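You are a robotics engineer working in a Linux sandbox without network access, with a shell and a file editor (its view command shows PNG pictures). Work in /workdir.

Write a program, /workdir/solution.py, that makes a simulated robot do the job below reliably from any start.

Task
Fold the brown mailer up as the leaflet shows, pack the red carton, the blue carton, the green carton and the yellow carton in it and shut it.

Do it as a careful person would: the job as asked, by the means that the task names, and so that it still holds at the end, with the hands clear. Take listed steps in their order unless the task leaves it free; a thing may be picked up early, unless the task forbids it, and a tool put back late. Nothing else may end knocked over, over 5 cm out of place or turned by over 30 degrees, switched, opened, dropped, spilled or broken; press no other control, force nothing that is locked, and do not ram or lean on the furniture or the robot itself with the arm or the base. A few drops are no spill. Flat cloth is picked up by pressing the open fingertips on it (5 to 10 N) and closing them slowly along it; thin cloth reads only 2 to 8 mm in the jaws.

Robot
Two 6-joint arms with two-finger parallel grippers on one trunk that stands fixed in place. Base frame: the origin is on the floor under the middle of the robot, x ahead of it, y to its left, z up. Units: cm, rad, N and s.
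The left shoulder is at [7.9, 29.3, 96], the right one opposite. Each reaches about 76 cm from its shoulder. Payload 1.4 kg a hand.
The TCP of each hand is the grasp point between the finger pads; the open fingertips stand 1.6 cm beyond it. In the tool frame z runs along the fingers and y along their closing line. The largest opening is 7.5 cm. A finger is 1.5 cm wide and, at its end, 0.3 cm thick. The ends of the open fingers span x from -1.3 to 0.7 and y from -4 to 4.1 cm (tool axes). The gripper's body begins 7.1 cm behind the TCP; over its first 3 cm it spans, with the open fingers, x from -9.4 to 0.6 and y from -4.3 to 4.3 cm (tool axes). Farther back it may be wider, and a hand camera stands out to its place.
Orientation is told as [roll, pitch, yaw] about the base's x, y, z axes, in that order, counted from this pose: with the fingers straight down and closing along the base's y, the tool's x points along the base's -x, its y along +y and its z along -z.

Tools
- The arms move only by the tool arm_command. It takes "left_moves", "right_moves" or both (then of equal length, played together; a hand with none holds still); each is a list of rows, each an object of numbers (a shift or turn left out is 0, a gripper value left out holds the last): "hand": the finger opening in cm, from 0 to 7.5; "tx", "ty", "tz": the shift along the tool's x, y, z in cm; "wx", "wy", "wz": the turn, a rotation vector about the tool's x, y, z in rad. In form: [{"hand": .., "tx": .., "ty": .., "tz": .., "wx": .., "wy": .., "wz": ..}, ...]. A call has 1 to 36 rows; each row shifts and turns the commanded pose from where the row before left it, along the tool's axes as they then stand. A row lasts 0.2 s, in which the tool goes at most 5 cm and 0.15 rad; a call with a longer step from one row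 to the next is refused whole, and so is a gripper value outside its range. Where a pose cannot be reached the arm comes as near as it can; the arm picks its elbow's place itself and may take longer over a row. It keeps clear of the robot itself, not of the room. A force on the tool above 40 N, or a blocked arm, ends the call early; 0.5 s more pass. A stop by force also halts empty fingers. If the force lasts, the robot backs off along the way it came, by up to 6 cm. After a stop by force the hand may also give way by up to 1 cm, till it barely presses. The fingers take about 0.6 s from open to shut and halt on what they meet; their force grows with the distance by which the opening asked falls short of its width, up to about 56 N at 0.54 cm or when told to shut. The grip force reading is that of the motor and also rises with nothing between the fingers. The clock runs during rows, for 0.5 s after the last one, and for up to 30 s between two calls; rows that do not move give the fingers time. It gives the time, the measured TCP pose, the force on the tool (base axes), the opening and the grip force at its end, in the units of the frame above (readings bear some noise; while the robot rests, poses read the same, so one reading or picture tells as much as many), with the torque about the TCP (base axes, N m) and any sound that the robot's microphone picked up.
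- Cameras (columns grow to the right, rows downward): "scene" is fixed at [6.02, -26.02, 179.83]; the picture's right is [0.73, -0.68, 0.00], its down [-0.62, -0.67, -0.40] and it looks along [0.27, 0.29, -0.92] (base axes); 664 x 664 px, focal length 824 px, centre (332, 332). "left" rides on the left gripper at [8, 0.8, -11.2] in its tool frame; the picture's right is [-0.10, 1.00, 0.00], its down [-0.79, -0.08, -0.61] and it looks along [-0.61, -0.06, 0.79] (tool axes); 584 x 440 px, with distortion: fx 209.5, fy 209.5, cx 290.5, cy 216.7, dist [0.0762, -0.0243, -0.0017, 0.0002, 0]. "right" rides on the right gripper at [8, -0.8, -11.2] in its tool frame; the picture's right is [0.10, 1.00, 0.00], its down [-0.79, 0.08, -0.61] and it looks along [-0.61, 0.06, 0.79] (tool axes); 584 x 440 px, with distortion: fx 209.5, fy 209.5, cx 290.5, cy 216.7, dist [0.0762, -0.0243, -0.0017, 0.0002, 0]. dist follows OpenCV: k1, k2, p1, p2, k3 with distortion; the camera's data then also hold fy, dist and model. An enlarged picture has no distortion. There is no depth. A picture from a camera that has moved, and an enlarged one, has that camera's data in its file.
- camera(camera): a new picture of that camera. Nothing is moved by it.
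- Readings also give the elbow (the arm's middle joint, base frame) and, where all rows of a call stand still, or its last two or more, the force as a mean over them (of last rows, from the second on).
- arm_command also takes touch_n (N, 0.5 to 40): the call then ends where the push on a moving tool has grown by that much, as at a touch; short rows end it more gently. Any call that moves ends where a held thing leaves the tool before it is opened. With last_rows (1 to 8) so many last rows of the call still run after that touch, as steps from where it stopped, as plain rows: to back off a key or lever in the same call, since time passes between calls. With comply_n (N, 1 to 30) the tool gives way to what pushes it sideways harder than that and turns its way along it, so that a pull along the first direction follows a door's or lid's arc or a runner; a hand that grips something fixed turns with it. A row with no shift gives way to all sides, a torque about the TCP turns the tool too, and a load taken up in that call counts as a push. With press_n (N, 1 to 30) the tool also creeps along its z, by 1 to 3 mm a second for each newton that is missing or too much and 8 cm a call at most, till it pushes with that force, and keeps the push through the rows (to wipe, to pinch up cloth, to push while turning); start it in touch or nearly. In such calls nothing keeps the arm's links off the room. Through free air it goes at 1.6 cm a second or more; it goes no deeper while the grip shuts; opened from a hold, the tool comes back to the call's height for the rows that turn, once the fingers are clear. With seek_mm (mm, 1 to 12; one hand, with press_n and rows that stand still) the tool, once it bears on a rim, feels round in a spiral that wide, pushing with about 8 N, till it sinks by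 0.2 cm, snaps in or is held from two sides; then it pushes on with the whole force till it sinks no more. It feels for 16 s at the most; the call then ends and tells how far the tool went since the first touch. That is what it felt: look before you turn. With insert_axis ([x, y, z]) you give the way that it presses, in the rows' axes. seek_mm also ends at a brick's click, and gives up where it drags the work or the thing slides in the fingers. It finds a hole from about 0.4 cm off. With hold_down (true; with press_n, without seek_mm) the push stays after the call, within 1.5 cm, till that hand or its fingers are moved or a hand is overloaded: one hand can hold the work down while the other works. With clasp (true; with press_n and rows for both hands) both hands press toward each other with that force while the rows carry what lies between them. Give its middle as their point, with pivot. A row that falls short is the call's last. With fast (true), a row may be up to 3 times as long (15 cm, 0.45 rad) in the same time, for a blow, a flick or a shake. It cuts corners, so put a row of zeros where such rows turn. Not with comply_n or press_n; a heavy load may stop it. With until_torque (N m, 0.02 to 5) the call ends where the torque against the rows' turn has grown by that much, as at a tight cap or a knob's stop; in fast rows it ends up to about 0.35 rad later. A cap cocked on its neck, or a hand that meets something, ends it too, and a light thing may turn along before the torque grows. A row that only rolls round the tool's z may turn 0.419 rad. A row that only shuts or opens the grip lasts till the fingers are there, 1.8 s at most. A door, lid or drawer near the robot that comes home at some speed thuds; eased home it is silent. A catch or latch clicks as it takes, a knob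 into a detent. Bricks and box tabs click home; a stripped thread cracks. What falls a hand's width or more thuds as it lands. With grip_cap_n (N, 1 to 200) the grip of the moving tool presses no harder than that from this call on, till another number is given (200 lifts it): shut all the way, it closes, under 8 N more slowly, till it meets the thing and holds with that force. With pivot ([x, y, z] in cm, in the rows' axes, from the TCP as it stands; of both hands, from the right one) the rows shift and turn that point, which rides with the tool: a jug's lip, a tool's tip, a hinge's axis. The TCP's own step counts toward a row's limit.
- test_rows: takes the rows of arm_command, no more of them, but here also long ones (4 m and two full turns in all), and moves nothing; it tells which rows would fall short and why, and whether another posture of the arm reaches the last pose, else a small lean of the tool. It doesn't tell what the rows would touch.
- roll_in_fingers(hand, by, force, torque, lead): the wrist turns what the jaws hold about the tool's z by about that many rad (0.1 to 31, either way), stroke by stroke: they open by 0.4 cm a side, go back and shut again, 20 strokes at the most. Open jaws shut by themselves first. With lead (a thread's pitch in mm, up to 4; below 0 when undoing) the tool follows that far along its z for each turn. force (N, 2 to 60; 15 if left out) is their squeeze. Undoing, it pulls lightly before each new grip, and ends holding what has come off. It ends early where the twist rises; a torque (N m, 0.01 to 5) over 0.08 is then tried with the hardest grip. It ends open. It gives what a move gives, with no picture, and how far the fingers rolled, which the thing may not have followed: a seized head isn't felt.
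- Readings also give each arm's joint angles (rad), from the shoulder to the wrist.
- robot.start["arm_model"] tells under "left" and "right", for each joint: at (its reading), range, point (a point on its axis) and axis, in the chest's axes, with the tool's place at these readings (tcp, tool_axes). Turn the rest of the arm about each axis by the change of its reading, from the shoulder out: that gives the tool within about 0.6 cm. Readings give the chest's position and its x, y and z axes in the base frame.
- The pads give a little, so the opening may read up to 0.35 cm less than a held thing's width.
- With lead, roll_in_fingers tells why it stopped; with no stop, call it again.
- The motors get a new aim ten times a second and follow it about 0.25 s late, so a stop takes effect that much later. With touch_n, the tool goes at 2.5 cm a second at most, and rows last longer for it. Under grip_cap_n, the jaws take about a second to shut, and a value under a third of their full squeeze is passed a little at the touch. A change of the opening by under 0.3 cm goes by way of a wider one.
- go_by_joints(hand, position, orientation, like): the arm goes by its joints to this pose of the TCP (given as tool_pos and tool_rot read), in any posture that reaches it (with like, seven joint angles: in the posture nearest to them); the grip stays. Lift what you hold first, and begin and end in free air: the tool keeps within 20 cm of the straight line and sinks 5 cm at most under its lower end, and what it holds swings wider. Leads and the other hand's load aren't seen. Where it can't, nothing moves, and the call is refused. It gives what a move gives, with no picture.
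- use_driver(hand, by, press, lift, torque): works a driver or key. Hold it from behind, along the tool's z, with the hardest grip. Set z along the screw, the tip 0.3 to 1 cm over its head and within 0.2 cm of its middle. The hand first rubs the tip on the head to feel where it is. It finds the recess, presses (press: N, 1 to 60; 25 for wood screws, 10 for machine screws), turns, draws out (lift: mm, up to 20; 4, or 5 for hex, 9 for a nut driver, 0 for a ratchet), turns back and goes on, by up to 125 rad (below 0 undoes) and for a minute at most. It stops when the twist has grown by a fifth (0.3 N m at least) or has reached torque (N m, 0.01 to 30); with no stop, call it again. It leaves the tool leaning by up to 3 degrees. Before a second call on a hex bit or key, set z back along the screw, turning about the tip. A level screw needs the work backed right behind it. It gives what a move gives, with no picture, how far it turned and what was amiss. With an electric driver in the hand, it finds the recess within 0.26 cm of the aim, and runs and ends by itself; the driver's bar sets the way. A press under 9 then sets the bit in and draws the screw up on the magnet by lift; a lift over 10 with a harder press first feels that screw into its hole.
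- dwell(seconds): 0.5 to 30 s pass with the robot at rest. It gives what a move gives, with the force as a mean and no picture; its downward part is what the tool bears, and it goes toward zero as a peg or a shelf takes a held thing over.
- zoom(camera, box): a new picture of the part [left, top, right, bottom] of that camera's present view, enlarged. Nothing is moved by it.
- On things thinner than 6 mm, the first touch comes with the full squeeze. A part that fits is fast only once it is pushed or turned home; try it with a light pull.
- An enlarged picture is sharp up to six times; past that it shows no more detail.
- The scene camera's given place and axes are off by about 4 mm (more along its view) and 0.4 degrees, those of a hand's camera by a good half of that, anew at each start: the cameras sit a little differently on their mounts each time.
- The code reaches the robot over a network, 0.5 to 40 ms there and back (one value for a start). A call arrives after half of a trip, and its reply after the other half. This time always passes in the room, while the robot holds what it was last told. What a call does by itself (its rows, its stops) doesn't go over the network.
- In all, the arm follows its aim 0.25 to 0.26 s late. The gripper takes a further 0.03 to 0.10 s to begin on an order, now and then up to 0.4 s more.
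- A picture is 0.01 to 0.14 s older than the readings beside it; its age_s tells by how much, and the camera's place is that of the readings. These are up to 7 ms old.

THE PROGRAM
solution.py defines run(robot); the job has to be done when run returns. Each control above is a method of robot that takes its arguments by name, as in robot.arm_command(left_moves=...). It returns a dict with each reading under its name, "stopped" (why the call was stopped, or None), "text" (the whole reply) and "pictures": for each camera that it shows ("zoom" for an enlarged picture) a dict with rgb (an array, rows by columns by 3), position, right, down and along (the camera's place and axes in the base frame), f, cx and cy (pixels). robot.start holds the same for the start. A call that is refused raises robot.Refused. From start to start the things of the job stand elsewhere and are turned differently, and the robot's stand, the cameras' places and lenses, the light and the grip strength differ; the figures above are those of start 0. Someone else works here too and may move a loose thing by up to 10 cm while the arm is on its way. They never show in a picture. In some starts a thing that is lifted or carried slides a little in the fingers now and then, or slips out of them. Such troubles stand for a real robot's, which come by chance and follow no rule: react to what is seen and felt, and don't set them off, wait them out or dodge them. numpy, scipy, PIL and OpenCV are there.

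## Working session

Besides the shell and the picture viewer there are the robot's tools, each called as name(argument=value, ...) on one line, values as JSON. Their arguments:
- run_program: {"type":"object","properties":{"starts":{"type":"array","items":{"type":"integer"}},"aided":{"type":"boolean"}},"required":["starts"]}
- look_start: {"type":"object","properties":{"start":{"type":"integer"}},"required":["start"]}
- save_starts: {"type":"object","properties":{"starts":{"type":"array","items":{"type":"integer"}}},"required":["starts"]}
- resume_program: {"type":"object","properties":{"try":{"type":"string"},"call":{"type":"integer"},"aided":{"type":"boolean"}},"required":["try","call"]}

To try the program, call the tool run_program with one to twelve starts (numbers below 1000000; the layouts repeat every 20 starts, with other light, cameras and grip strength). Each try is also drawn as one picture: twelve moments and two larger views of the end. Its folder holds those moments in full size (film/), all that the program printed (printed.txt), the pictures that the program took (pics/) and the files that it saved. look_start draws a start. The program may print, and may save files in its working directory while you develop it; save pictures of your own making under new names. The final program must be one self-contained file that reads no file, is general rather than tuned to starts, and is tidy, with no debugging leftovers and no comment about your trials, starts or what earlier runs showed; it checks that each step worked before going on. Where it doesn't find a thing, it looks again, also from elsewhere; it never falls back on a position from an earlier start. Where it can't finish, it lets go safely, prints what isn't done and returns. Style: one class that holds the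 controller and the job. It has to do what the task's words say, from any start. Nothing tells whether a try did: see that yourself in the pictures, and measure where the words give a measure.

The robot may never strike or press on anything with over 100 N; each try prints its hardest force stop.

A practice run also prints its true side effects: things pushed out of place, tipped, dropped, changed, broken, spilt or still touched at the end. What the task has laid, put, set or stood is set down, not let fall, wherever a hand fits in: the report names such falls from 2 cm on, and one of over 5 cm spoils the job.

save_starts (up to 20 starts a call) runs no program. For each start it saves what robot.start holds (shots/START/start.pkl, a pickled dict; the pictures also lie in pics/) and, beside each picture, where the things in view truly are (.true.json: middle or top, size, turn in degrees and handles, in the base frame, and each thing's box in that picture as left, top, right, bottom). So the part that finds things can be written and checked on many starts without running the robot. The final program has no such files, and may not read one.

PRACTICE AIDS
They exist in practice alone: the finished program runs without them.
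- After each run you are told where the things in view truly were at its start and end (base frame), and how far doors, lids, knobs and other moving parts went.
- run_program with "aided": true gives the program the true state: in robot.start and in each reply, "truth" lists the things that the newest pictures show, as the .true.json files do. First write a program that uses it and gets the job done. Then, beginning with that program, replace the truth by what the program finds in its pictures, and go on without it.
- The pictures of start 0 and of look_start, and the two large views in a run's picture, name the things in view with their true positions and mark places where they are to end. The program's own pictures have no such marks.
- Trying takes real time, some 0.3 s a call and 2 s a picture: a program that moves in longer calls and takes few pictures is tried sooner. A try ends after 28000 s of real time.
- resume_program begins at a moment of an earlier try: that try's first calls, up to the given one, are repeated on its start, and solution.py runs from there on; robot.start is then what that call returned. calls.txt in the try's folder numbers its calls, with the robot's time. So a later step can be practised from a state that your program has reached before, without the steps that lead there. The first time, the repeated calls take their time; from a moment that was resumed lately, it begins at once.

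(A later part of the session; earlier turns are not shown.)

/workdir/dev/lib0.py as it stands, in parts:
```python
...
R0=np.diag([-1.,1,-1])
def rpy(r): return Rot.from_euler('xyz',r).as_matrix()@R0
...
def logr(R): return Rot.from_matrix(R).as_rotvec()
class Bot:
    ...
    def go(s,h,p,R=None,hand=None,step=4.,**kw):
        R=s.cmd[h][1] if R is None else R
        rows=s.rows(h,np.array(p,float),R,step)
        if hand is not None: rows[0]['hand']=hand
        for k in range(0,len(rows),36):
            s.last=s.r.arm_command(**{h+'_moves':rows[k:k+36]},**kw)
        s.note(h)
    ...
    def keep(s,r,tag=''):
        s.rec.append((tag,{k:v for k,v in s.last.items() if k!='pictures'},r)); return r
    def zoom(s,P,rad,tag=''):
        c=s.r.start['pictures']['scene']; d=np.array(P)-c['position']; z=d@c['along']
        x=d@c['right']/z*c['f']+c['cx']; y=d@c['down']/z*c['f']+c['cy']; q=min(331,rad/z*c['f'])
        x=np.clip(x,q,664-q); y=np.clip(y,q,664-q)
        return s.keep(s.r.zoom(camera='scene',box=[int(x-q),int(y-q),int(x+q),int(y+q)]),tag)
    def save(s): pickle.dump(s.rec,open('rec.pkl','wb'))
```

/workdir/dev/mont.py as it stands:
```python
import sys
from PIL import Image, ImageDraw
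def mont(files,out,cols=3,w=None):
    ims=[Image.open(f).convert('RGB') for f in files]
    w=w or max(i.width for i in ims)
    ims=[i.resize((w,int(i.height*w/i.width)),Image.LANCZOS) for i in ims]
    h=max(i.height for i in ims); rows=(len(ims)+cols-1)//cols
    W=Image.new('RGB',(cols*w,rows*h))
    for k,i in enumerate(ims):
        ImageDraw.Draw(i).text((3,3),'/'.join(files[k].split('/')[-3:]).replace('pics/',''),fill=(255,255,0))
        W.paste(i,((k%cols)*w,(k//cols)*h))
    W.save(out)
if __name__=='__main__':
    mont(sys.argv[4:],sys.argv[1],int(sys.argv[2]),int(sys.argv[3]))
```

```bash
cd /workdir; cat runs/003*/log.txt; ls runs/003*/pics | grep png | tr '\n' ' '
```

```text
t 1.8 left cmd [35. 35. 92.] err [-0.19 -0.05  0.16] [-0.3  0.2 -1.3] F [-2.0, -0.5, -0.3] w 7.5 None []
t: 1.8
left_tool_pos: [34.81, 34.95, 92.16]
left_tool_rot: [-0.005, 0.004, -0.023]
left_contact_force: [-2.0, -0.5, -0.3]
left_ft_torque: [0.02, 0.03, -0.03]
left_gripper_width: 7.5
left_finger_force: 0.1
left_joint angles: [-0.148, 0.269, 0.0, 1.752, 1.124, 1.567, -0.169]
left_elbow: [15.03, 31.28, 121.44]
right_tool_pos: [35.7, -47.92, 95.26]
right_tool_rot: [-0.009, -0.003, -0.009]
right_contact_force: [-0.3, -0.9, -0.7]
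right_ft_torque: [0.0, 0.0, 0.0]
right_gripper_width: 7.49
right_finger_force: 0.1
right_joint angles: [-0.482, 0.436, 0.0, 1.4, 1.299, 1.578, -0.473]
right_elbow: [17.71, -36.18, 119.82]
left joints allow a turn about the tool's z of: [1.92, -2.269]
chest position: [0.0, 0.0, 96.0]
chest axes: [[1.0, 0.0, 0.0], [0.0, 1.0, 0.0], [0.0, 0.0, 1.0]]
dict_keys(['stopped', 'text', 't', 'left_tool_pos', 'left_tool_rot', 'left_contact_force', 'left_ft_torque', 'left_gripper_width', 'left_finger_force', 'left_joint angles', 'left_elbow', 'right_tool_pos', 'right_tool_rot', 'right_contact_force', 'right_ft_torque', 'right_gripper_width', 'right_finger_force', 'right_joint angles', 'right_elbow', "left joints allow a turn about the tool's z of", 'chest position', 'chest axes', 'pictures']) 1.3111953735351562
t 2.5 left cmd [35. 35. 92.] err [-0.14 -0.18  0.11] [-0.3  0.2 -0.4] F [-1.8, -0.4, -0.9] w 7.5 None []
t 3.3 left cmd [35. 35. 92.] err [-0.14 -0.18  0.11] [-0.3  0.2 -0.4] F [-1.8, 0.1, 0.2] w 7.5 None []
t 4.0 left cmd [35. 35. 92.] err [-0.13 -0.18  0.11] [-0.3  0.2 -0.4] F [-2.4, -1.0, -0.2] w 7.5 None []
t 7.8 left cmd [35. 35. 92.] err [-0.17 -0.09 -0.12] [-0.1  0.6 16.2] F [3.3, 0.7, 1.1] w 7.5 None []
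t 9.4 left cmd [35. 35. 92.] err [ 0.16 -0.1   0.01] [-0.2 -0.3 14.5] F [-2.3, 0.7, -0.3] w 7.5 None []
t 11.3 left cmd [35. 35. 92.] err [ 0.11 -0.08  0.  ] [-0.1 -0.3 13.8] F [-3.1, -0.4, -0.5] w 7.5 None []
t 13.1 left cmd [35. 35. 92.] err [-0.06  0.    0.01] [-0.1 -0.4 13.8] F [-3.2, -0.6, -0.8] w 7.5 None []
t 14.8 left cmd [35. 35. 92.] err [-0.18 -0.05 -0.09] [-0.   0.4 13.5] F [4.4, 1.5, 0.4] w 7.5 None []
t 16.6 left cmd [35. 35. 92.] err [-0.31 -0.17 -0.07] [ 0.   0.5 13.7] F [3.8, 0.1, 0.5] w 7.5 None []
t 18.4 left cmd [35. 35. 92.] err [-0.14 -0.04 -0.03] [-0.   0.4  7.2] F [2.1, 2.0, 1.0] w 7.5 None []
t 19.3 left cmd [35. 35. 92.] err [-0.25  0.12 -0.11] [ -0.3   0.1 -93.5] F [2.0, 0.8, -0.5] w 0.0 None []
t 20.1 left cmd [35. 35. 92.] err [-0.29  0.22 -0.1 ] [-1.00e-01 -0.00e+00 -1.27e+02] F [2.5, 1.0, 0.2] w 0.0 None []
t 20.9 left cmd [35. 35. 92.] err [-0.25  0.36 -0.05] [-1.000e-01 -1.000e-01 -1.717e+02] F [-2.1, -1.3, -1.6] w 0.0 None []
t 21.7 left cmd [35. 35. 92.] err [-0.28  0.52 -0.05] [1.000e-01 1.000e-01 1.435e+02] F [-1.0, -0.3, -1.1] w 0.0 None []
t 22.5 left cmd [35. 35. 92.] err [-0.37  0.59 -0.09] [ 0.   0.1 98.7] F [2.8, -0.1, 0.2] w 0.0 None []
t 23.3 left cmd [35. 35. 92.] err [-0.38  0.64 -0.1 ] [-0.1  0.2 53.8] F [-2.0, -0.8, -2.5] w 0.0 None []
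t 24.1 left cmd [35. 35. 92.] err [-0.4   0.84 -0.06] [-0.4  0.   9.4] F [0.9, 1.3, 0.7] w 0.0 None []
t 24.9 left cmd [35. 35. 92.] err [-0.27  0.79 -0.04] [-12.1 -10.7   9.1] F [-3.0, -1.2, 0.0] w 0.0 None []
t 28.0 left cmd [35. 35. 92.] err [-0.15  0.73  0.02] [-12.  -11.   11.2] F [-3.6, -0.7, -1.8] w 0.0 None []
t 31.0 left cmd [35. 35. 92.] err [-0.42  0.69 -0.06] [-12.2 -10.   11.4] F [4.3, 1.8, 0.0] w 0.0 None []
t 36.4 left cmd [35. 35. 92.] err [-0.53  0.84 -0.11] [-12.5  -9.9   8.5] F [3.2, 2.2, 0.2] w 7.5 None []
t 39.4 left cmd [35. 35. 92.] err [-0.1   0.77  0.05] [-12.  -10.9  11.3] F [-2.2, -0.6, -0.3] w 7.5 None []
t 42.5 left cmd [35. 35. 92.] err [-0.51  0.71 -0.11] [-12.1 -10.1  11.4] F [4.0, 0.7, 0.4] w 7.5 None []
{'stopped': None, 'text': 'left hand would fall short: row 1 (row 1: joint 4 at its end (1 is at the shoulder); short by 39.0 cm and 0.0 rad; no clear posture reaches the last pose from here)', 'left hand would fall short': 'row 1 (row 1: joint 4 at its end (1 is at the shoulder); short by 39.0 cm and 0.0 rad; no clear posture reaches the last pose from here)', 'pictures': {}}
{'stopped': None, 'text': 'every row is in reach', 'every row is in reach': '', 'pictures': {}}
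51.699074029922485
000_left.png 000_right.png 000_scene.png 007_zoom.png 009_zoom.png 011_zoom.png 014_zoom.png 016_zoom.png 018_zoom.png 021_zoom.png 022_left.png 024_zoom.png 026_zoom.png 028_zoom.png 030_zoom.png 032_zoom.png 034_zoom.png 037_zoom.png 038_left.png 040_zoom.png 041_zoom.png 043_zoom.png 044_zoom.png 047_zoom.png 048_zoom.png 051_zoom.png 052_zoom.png 054_zoom.png 055_zoom.png 058_zoom.png 059_zoom.png 
```

```bash
cd /workdir; d=runs/003_start10/pics; python3 dev/mont.py dev/m.png 4 480 $d/0{07,11,16,21,40,43,47,54,41,44,48,55}_zoom.png;  python3 dev/mont.py dev/m2.png 2 584 $d/0{22,38}_left.png
```

```text
(no output)
```

View /workdir/dev/m.png

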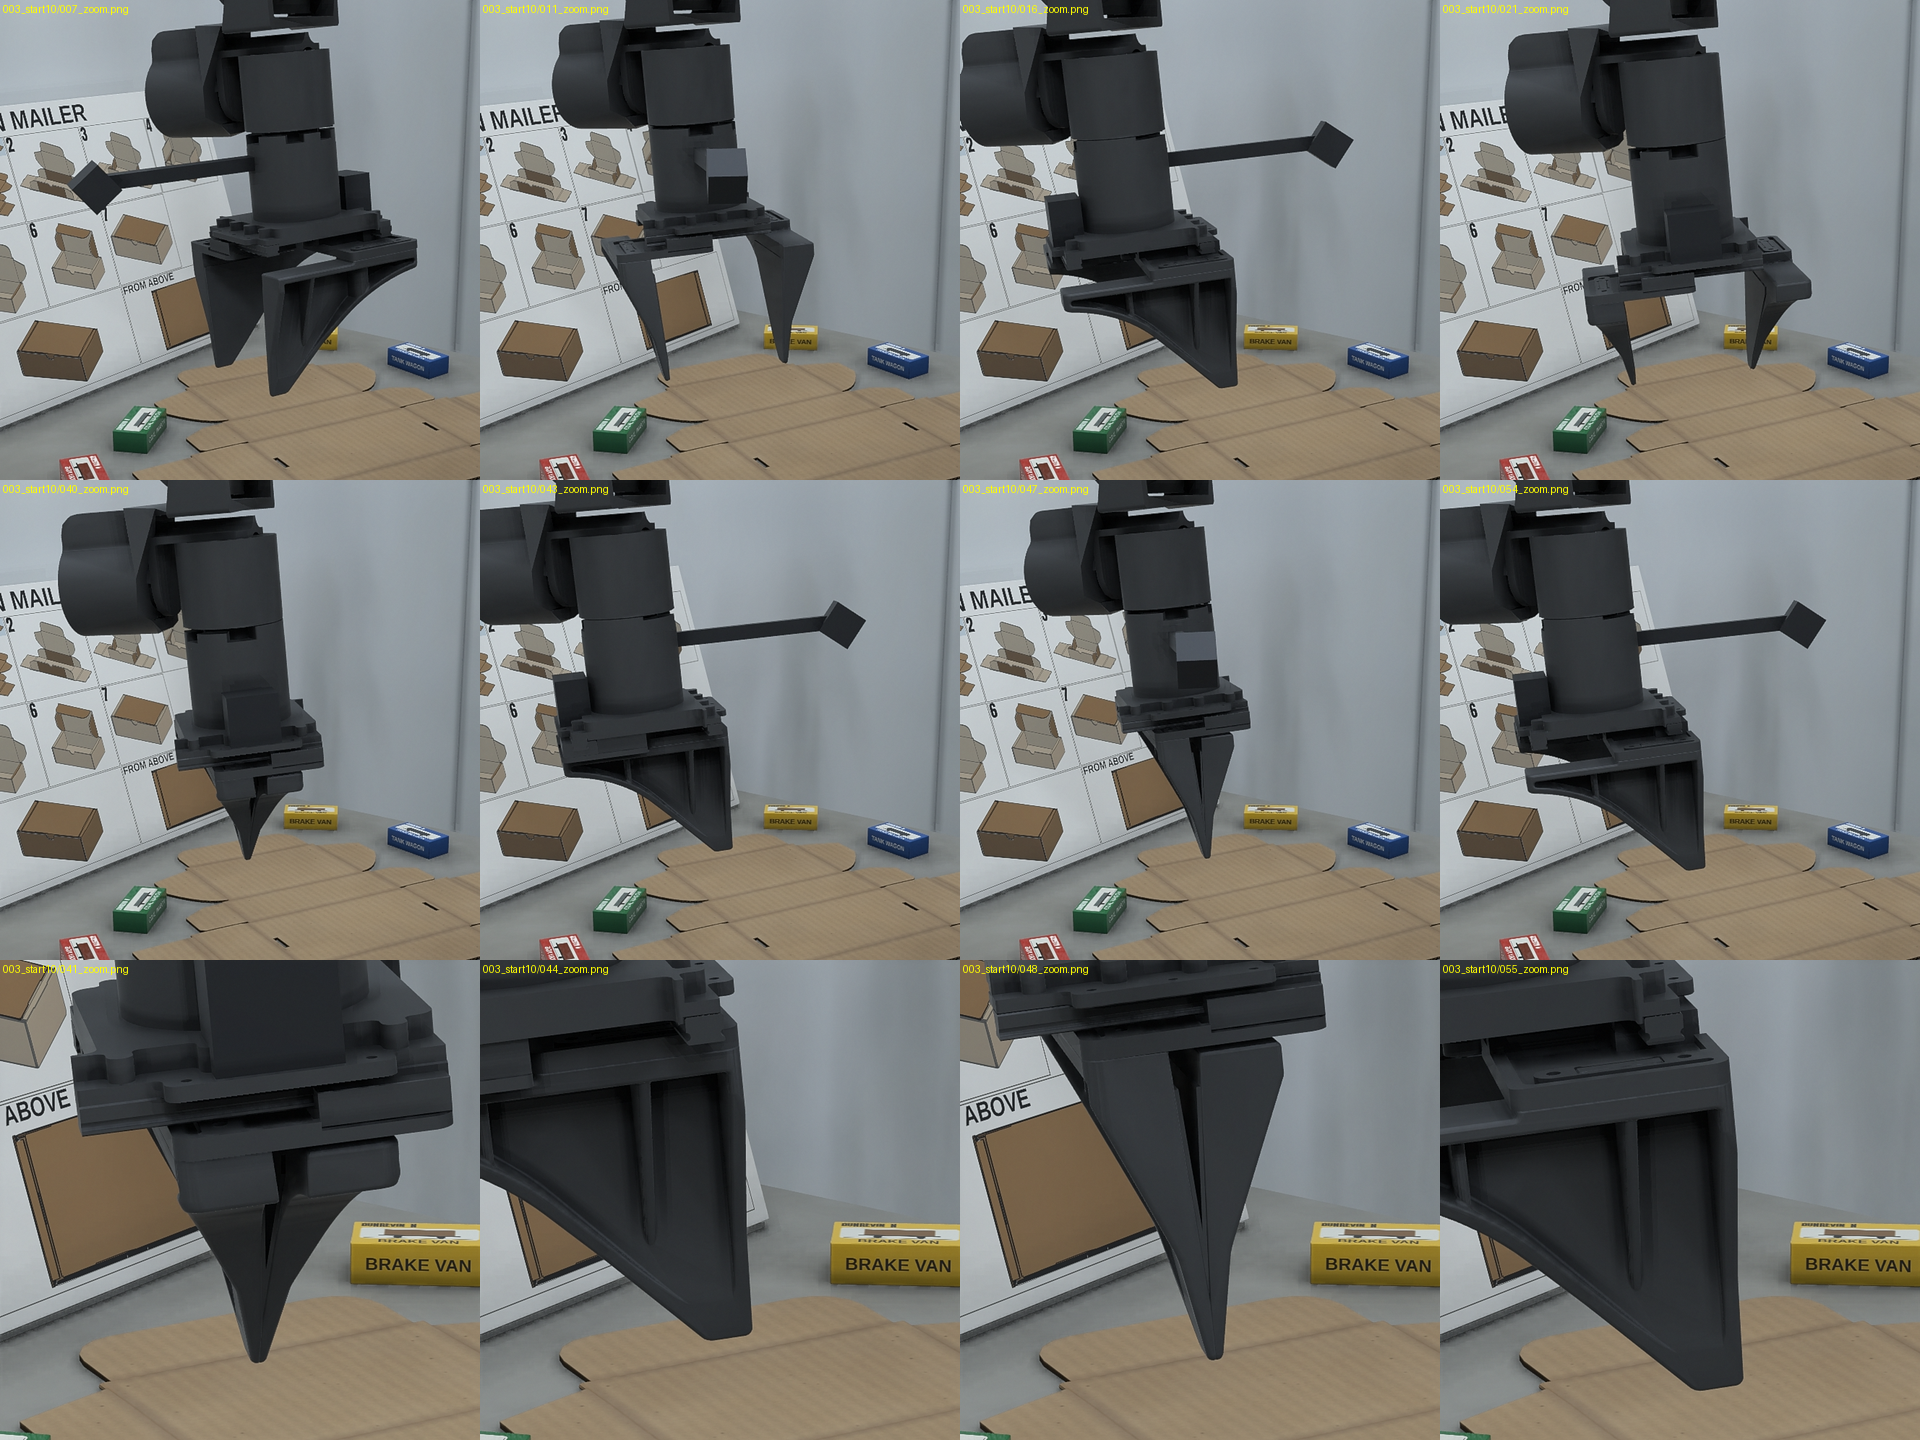

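View /workdir/dev/m2.png

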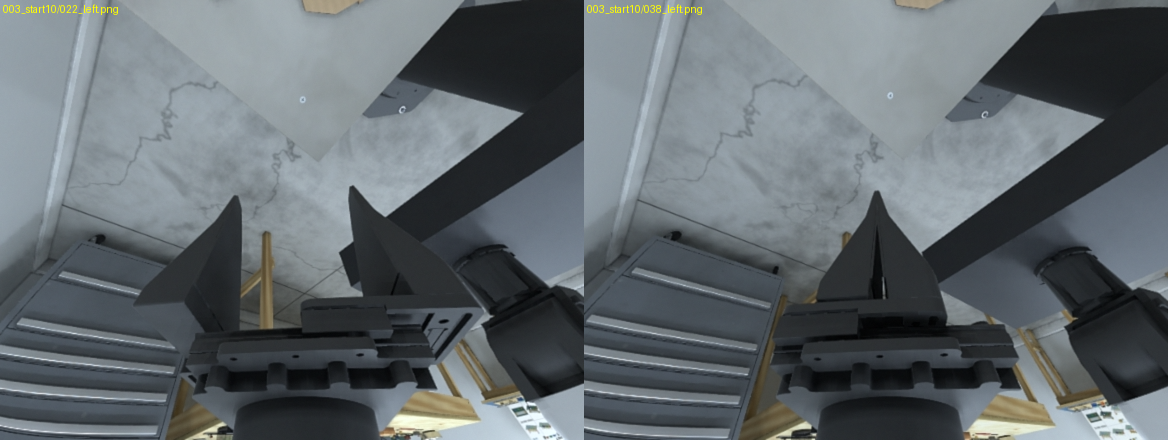

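View /workdir/runs/003_start10/film.png

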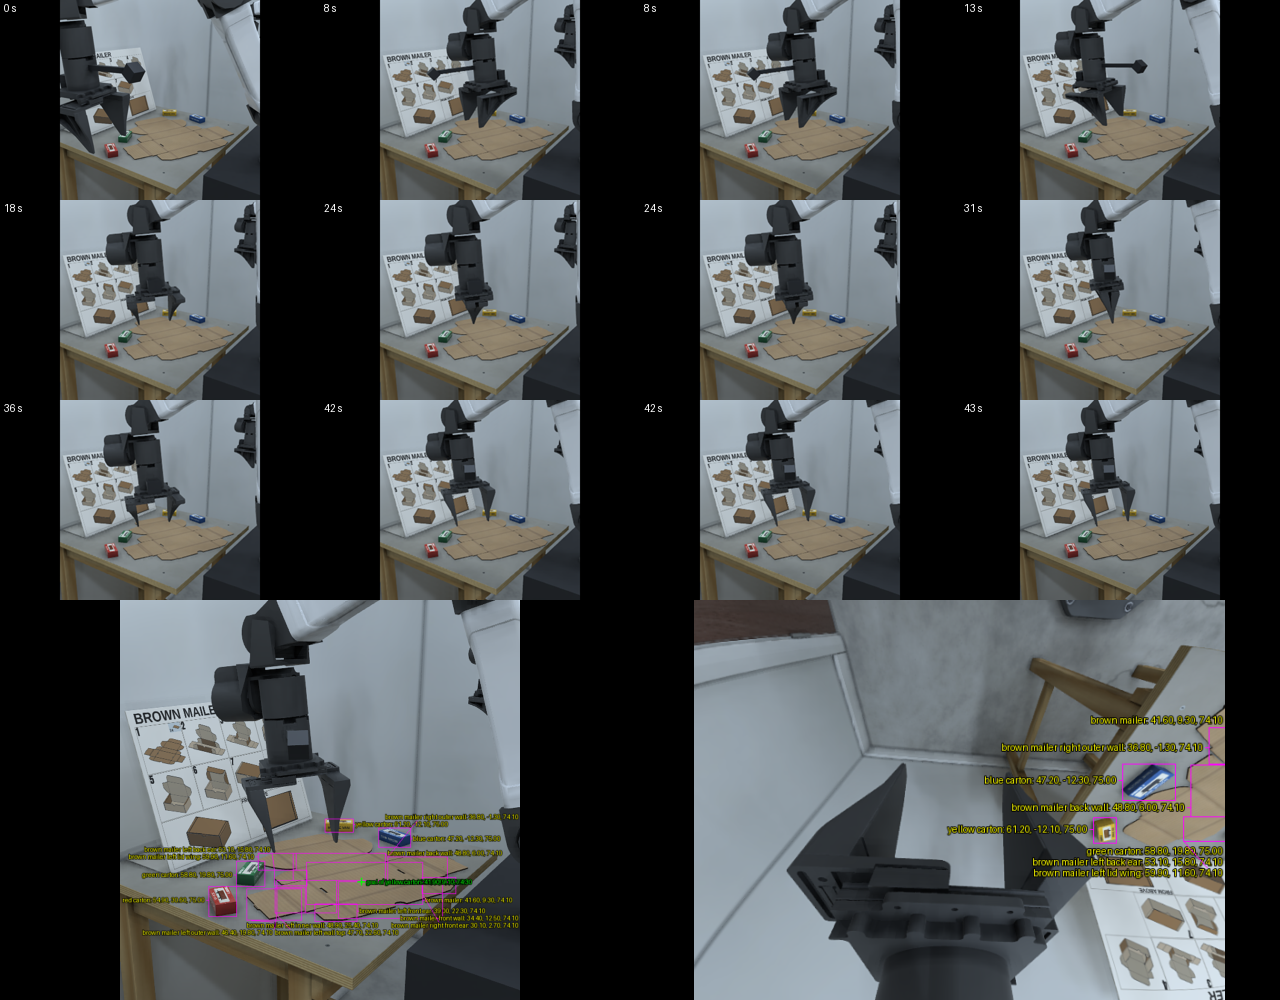

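```bash
cd /workdir; cat > dev/kin.py <<'E'
class Chain:
    def __init__(s,m,chest=(0,0,96.)):
        k=[0,1,3,4,5,6]
        s.q0=np.array(m['at'])[k]; s.lim=np.array(m['range'])[k]
        s.pt=np.array(m['point'])[k]+chest; a=np.array(m['axis'])[k]; s.ax=a/np.linalg.norm(a,axis=1)[:,None]
        s.p=np.array(m['tcp'])+chest; s.R=Rot.from_matrix(np.array(m['tool_axes']).T).as_matrix()
    def fk(s,q,full=False):
        R=np.eye(3); t=np.zeros(3); P=[];A=[]; Q=Rot.from_rotvec(s.ax*(q-s.q0)[:,None]).as_matrix()
        for i in range(6):
            P.append(R@s.pt[i]+t); A.append(R@s.ax[i])
            t=t+R@(s.pt[i]-Q[i]@s.pt[i]); R=R@Q[i]
        if full: return R@s.p+t,R@s.R,np.array(P),np.array(A)
        return R@s.p+t,R@s.R
    def ik(s,p,R,q=None):
        q=(s.q0 if q is None else q).copy()
        for _ in range(60):
            a,B,P,A=s.fk(q,True); e=np.r_[p-a,20*logr(R@B.T)]
            if np.abs(e).max()<1e-3: break
            J=np.r_[np.cross(A,a-P).T,20*A.T]; d=np.linalg.solve(J.T@J+.1*np.eye(6),J.T@e)
            q+=d*min(1,.4/np.abs(d).max())
        return q,(np.minimum(q-s.lim[:,0],s.lim[:,1]-q).min() if np.abs(e).max()<.01 else -9)
E
cat dev/lib0.py dev/kin.py - > solution.py <<'E'
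def run(robot):
    b=Bot(robot); rng=np.random.default_rng(1)
    m=[t for t in robot.start['truth'] if t['name']=='brown mailer'][0]; c=np.array(m['centre'])
    b.rec.append(('start',None,robot.start))
    for h,s in (('left',1),('right',-1)): b.go(h,[25,s*48,98],rpy([0,0,s*.5]))
    b.zoom(c+[7,0,0],25,'scene')
    for h,s in (('left',1),('right',-1)):
        ch=Chain(robot.start['arm_model'][h]); n=0
        b.go(h,[35,s*15,95],R0,hand=0.)
        while n<22:
            p=c+[rng.uniform(-4,16),s*rng.uniform(-8,16),rng.uniform(7,20)]
            R=rpy([rng.uniform(-.6,.6),rng.uniform(-.5,.6),-s*.7+rng.uniform(-1.7,1.7)])
            q,mg=ch.ik(p,R)
            cam=p+R@[8,0,-11.2]; d=R@[-.3,0,.95]; hit=cam+d*(74-cam[2])/d[2]
            if mg<.15 or cam[0]<20 or (p+R@[-5,0,-20])[0]>c[0]+17 or np.linalg.norm(hit-c-[5,0,0])>9: continue
            n+=1
            b.go(h,p,R); b.keep(robot.camera(camera=h),h)
            if n%6==0:
                for d in ([1.5,0,0],[-1.5,0,0],[0,1.5,0],[0,-1.5,0]):
                    b.go(h,p+d,R,step=.5); b.go(h,p,R,step=.5); b.keep(robot.camera(camera=h),h)
        b.go(h,[35,s*15,95],R0)
        b.go(h,[25,s*48,98],rpy([0,0,s*.5]))
    b.save()
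E
```

```text
(no output)
```

run_program(starts=[14,9], aided=true)

```text
start 14: the program ran to its end; ended at 165 s after 169 calls; force stops 0; side effects: none; picture: runs/004_start14/film.png
truly, at the start (base frame, cm): brown mailer middle [33.5, 0.3, 74.1], turned -83.0 degrees; red carton middle [50.5, 20.3, 75.0], turned -134.0 degrees; brown mailer inside top [33.9, 0.3, 74.3], turned -83.0 degrees; blue carton middle [49.8, -21.6, 75.0], turned 89.0 degrees; green carton middle [58.0, 20.4, 75.0], turned 83.0 degrees; yellow carton middle [55.6, -16.1, 75.0], turned -110.0 degrees; brown mailer right inner wall middle [35.6, -17.3, 74.1], turned to -0.0 degrees (shut 90.0, open 0.0); brown mailer left inner wall middle [31.3, 17.8, 74.1], turned to -0.0 degrees (shut 90.0, open 0.0); brown mailer right wall top middle [35.3, -14.3, 74.1], turned to -0.0 degrees (shut 90.0, open 0.0); brown mailer right front ear middle [27.1, -11.3, 74.1], turned to -0.0 degrees (shut 90.0, open 0.0); brown mailer left wall top middle [31.7, 14.8, 74.1], turned to -0.0 degrees (shut 90.0, open 0.0); brown mailer right outer wall middle [34.9, -11.3, 74.1], turned to -0.0 degrees (shut 90.0, open 0.0)
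truly, at the end (base frame, cm): brown mailer middle [33.5, 0.3, 74.1], turned -83.0 degrees; red carton middle [50.5, 20.3, 75.0], turned -134.0 degrees; brown mailer inside top [33.9, 0.3, 74.3], turned -83.0 degrees; blue carton middle [49.8, -21.6, 75.0], turned 89.0 degrees; green carton middle [58.0, 20.4, 75.0], turned 83.0 degrees; yellow carton middle [55.6, -16.1, 75.0], turned -110.0 degrees; brown mailer left wall top middle [31.7, 14.8, 74.1], turned to -0.0 degrees (shut 90.0, open 0.0); brown mailer left inner wall middle [31.3, 17.8, 74.1], turned to -0.0 degrees (shut 90.0, open 0.0); brown mailer left outer wall middle [32.1, 11.8, 74.1], turned to -0.0 degrees (shut 90.0, open 0.0); brown mailer left front ear middle [24.5, 10.0, 74.1], turned to -0.0 degrees (shut 90.0, open 0.0); brown mailer left back ear middle [39.9, 11.9, 74.1], turned to 0.0 degrees (shut 90.0, open 0.0); brown mailer front wall middle [25.7, -0.7, 74.1], turned to 0.0 degrees (shut 90.0, open 0.0); brown mailer back wall middle [41.3, 1.2, 74.1], turned to -0.0 degrees (shut 90.0, open 0.0); brown mailer left lid wing middle [47.9, 11.8, 74.1], turned to 0.0 degrees (shut 90.0, open 0.0); brown mailer lid middle [49.0, 2.2, 74.1], turned to -0.0 degrees (shut 90.0, open 0.0); brown mailer right front ear middle [27.1, -11.3, 74.1], turned to -0.0 degrees (shut 90.0, open 0.0)
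truly, parts that move: brown mailer right inner wall turns from 90 (shut) to 0 (open) degrees: -0 at the start, -0 to -0 on the way, -0 at the end; brown mailer left inner wall turns from 90 (shut) to 0 (open) degrees: -0 at the start, -0 to -0 on the way, -0 at the end; brown mailer right wall top turns from 90 (shut) to 0 (open) degrees: -0 at the start, -0 to -0 on the way, -0 at the end; brown mailer right front ear turns from 90 (shut) to 0 (open) degrees: -0 at the start, -0 to -0 on the way, -0 at the end; brown mailer left wall top turns from 90 (shut) to 0 (open) degrees: -0 at the start, -0 to -0 on the way, -0 at the end; brown mailer right outer wall turns from 90 (shut) to 0 (open) degrees: -0 at the start, -0 to -0 on the way, -0 at the end; brown mailer left outer wall turns from 90 (shut) to 0 (open) degrees: -0 at the start, -0 to -0 on the way, -0 at the end; brown mailer left back ear turns from 90 (shut) to 0 (open) degrees: 0 at the start, 0 to 0 on the way, 0 at the end

start 9: the program ran to its end; ended at 162 s after 169 calls; force stops 0; side effects: none; picture: runs/004_start9/film.png
truly, at the start (base frame, cm): brown mailer middle [35.4, 0.9, 74.1], turned -77.0 degrees; red carton middle [47.5, 28.6, 75.0], turned -169.0 degrees; brown mailer inside top [35.8, 1.0, 74.3], turned -77.0 degrees; blue carton middle [51.2, -15.0, 75.0], turned 146.0 degrees; green carton middle [56.9, 19.4, 75.0], turned 52.0 degrees; yellow carton middle [59.5, -12.0, 75.0], turned -178.0 degrees; brown mailer right inner wall middle [39.4, -16.3, 74.1], turned to -0.0 degrees (shut 90.0, open 0.0); brown mailer left inner wall middle [31.4, 18.1, 74.1], turned to -0.0 degrees (shut 90.0, open 0.0); brown mailer right wall top middle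 [38.8, -13.4, 74.1], turned to -0.0 degrees (shut 90.0, open 0.0); brown mailer left wall top middle [32.1, 15.2, 74.1], turned to -0.0 degrees (shut 90.0, open 0.0); brown mailer right front ear middle [30.3, -11.3, 74.1], turned to -0.0 degrees (shut 90.0, open 0.0); brown mailer right outer wall middle [38.1, -10.4, 74.1], turned to -0.0 degrees (shut 90.0, open 0.0)
truly, at the end (base frame, cm): brown mailer middle [35.4, 0.9, 74.1], turned -77.0 degrees; red carton middle [47.5, 28.6, 75.0], turned -169.0 degrees; brown mailer inside top [35.8, 1.0, 74.3], turned -77.0 degrees; blue carton middle [51.2, -15.0, 75.0], turned 146.0 degrees; green carton middle [56.9, 19.4, 75.0], turned 52.0 degrees; yellow carton middle [59.5, -12.0, 75.0], turned -178.0 degrees; brown mailer right outer wall middle [38.1, -10.4, 74.1], turned to -0.0 degrees (shut 90.0, open 0.0); brown mailer right back ear middle [45.4, -7.8, 74.1], turned to 0.0 degrees (shut 90.0, open 0.0); brown mailer back wall middle [43.2, 2.7, 74.1], turned to -0.0 degrees (shut 90.0, open 0.0); brown mailer right wall top middle [38.8, -13.4, 74.1], turned to -0.0 degrees (shut 90.0, open 0.0); brown mailer right front ear middle [30.3, -11.3, 74.1], turned to -0.0 degrees (shut 90.0, open 0.0); brown mailer front wall middle [27.8, -0.9, 74.1], turned to 0.0 degrees (shut 90.0, open 0.0); brown mailer right inner wall middle [39.4, -16.3, 74.1], turned to -0.0 degrees (shut 90.0, open 0.0); brown mailer right lid wing middle [52.9, -5.0, 74.1], turned to 0.0 degrees (shut 90.0, open 0.0); brown mailer lid middle [50.7, 4.5, 74.1], turned to -0.0 degrees (shut 90.0, open 0.0); brown mailer left outer wall middle [32.8, 12.2, 74.1], turned to -0.0 degrees (shut 90.0, open 0.0)
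truly, parts that move: brown mailer right inner wall turns from 90 (shut) to 0 (open) degrees: -0 at the start, -0 to -0 on the way, -0 at the end; brown mailer left inner wall turns from 90 (shut) to 0 (open) degrees: -0 at the start, -0 to -0 on the way, -0 at the end; brown mailer right wall top turns from 90 (shut) to 0 (open) degrees: -0 at the start, -0 to -0 on the way, -0 at the end; brown mailer left wall top turns from 90 (shut) to 0 (open) degrees: -0 at the start, -0 to -0 on the way, -0 at the end; brown mailer right front ear turns from 90 (shut) to 0 (open) degrees: -0 at the start, -0 to -0 on the way, -0 at the end; brown mailer right outer wall turns from 90 (shut) to 0 (open) degrees: -0 at the start, -0 to -0 on the way, -0 at the end; brown mailer left outer wall turns from 90 (shut) to 0 (open) degrees: -0 at the start, -0 to -0 on the way, -0 at the end; brown mailer left back ear turns from 90 (shut) to 0 (open) degrees: 0 at the start, 0 to 0 on the way, 0 at the end
```

```bash
cd /workdir; head -30 runs/004_start14/log.txt; python3 dev/mont.py dev/m.png 4 400 $(ls runs/004_start14/pics/*left.png | head -8)
```

```text
t 1.4 left cmd [25. 48. 98.] err [0.03 0.28 0.05] [ 0.5  0.1 -1.7] F [3.5, 2.2, 1.3] w 7.49 None []
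t 2.7 right cmd [ 25. -48.  98.] err [-0.27 -0.01  0.13] [-0.1  0.6  1.4] F [-1.8, 2.5, -1.2] w 7.52 None []
t 5.1 left cmd [35. 15. 95.] err [ 0.09 -0.14  0.01] [-0.7 -0.5 -0.7] F [-2.0, 0.7, -0.9] w 0.03 None []
t 7.2 left cmd [36.09 11.22 85.04] err [-0.43  0.46  0.12] [1.1 1.2 2.1] F [0.9, -0.8, 1.3] w 0.03 None []
t 10.8 left cmd [33.57 -1.4  90.85] err [ 0.01 -0.02  0.13] [-0.7 -0.5 -2.1] F [-3.1, 2.6, -0.2] w 0.03 None []
t 12.4 left cmd [30.29  4.99 87.07] err [ 0.08  0.19 -0.28] [1.  0.5 1.2] F [2.6, -1.8, -0.1] w 0.03 None []
t 16.7 left cmd [43.29  4.31 82.1 ] err [-0.16 -0.2   0.14] [-0.5  0.8  1.7] F [-4.4, 4.1, 0.6] w 0.03 None []
t 17.9 left cmd [32.59  4.55 82.97] err [-0.69  0.31 -0.36] [ 1.2  2.7 -1.7] F [2.0, -2.0, -1.4] w 0.03 None []
t 19.3 left cmd [31.86  0.95 82.32] err [ 0.21 -0.38  0.23] [-0.8 -0.7 -1.7] F [-2.5, 3.1, -0.2] w 0.03 None []
t 20.4 left cmd [33.36  0.95 82.32] err [-0.01 -0.11  0.19] [-0.5 -0.3  0.6] F [-3.2, 4.7, -0.3] w 0.03 None []
t 21.6 left cmd [31.86  0.95 82.32] err [-0.06  0.17 -0.1 ] [ 0.5  0.6 -0.6] F [2.9, -2.9, -1.1] w 0.03 None []
t 22.8 left cmd [30.36  0.95 82.32] err [-0.07  0.12 -0.06] [ 0.4  0.7 -0.6] F [3.5, -2.9, -1.6] w 0.03 None []
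t 23.9 left cmd [31.86  0.95 82.32] err [-0.15 -0.13  0.09] [-0.4 -0.   0.5] F [-4.2, 2.2, 0.0] w 0.03 None []
t 25.1 left cmd [31.86  2.45 82.32] err [-0.35  0.09 -0.1 ] [0.6 0.5 0.5] F [1.9, -3.7, -1.3] w 0.03 None []
t 26.2 left cmd [31.86  0.95 82.32] err [ 0.17 -0.18  0.24] [-0.5 -0.5 -0.5] F [-1.6, 2.5, 0.8] w 0.03 None []
t 27.4 left cmd [31.86 -0.55 82.32] err [ 0.08 -0.22  0.18] [-0.6 -0.2 -0.6] F [-2.5, 3.8, 0.7] w 0.03 None []
t 28.5 left cmd [31.86  0.95 82.32] err [-0.28  0.13 -0.12] [0.5 0.7 0.5] F [2.7, -3.4, -0.9] w 0.03 None []
t 30.6 left cmd [35.27 -5.35 90.73] err [ 0.   -0.23 -0.05] [-1.5  0.3  1. ] F [-3.1, 5.1, -0.5] w 0.03 None []
t 32.4 left cmd [38.09  8.74 83.13] err [ 0.37  0.36 -0.09] [ 1.3 -1.3  1.2] F [-3.9, 1.9, 0.5] w 0.03 None []
t 34.0 left cmd [33.83  2.25 87.12] err [-0.68  0.17 -0.31] [ 0.8  2.2 -1.5] F [1.7, -3.3, -1.3] w 0.03 None []
t 34.9 left cmd [32.14  1.58 85.51] err [-0.32 -0.27  0.02] [-0.1  1.  -2.4] F [-2.0, 3.0, 0.4] w 0.03 None []
t 38.1 left cmd [35.04  5.51 88.35] err [0.35 0.07 0.14] [ 0.1 -1.1 -1.7] F [-4.2, 3.1, -0.7] w 0.03 None []
t 40.1 left cmd [34.94  6.13 91.57] err [-0.45  0.09 -0.14] [ 0.9  1.  -1.9] F [3.5, -1.6, 0.7] w 0.03 None []
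t 41.3 left cmd [36.44  6.13 91.57] err [-0.09 -0.11  0.08] [-0.2  0.1  0.5] F [-4.4, 1.7, -0.7] w 0.03 None []
t 42.5 left cmd [34.94  6.13 91.57] err [-0.11 -0.02 -0.07] [ 0.2  0.7 -0.6] F [3.5, -2.6, 0.6] w 0.03 None []
t 43.6 left cmd [33.44  6.13 91.57] err [-0.19  0.01 -0.06] [ 0.2  0.8 -0.6] F [3.5, -2.4, 0.9] w 0.03 None []
t 44.8 left cmd [34.94  6.13 91.57] err [-0.18 -0.22  0.07] [-0.2  0.3  0.4] F [-3.0, 1.2, -0.5] w 0.03 None []
t 45.9 left cmd [34.94  7.63 91.57] err [ 0.02 -0.08 -0.13] [0.5 0.4 0.8] F [3.5, -1.8, 0.4] w 0.03 None []
t 47.1 left cmd [34.94  6.13 91.57] err [-0.05  0.01  0.04] [ 0.1  0.1 -0.6] F [-3.5, 1.9, -0.1] w 0.03 None []
t 48.2 left cmd [34.94  4.63 91.57] err [ 0.04 -0.14  0.24] [-0.5 -0.3 -0.7] F [-2.1, 3.3, -1.2] w 0.03 None []
```

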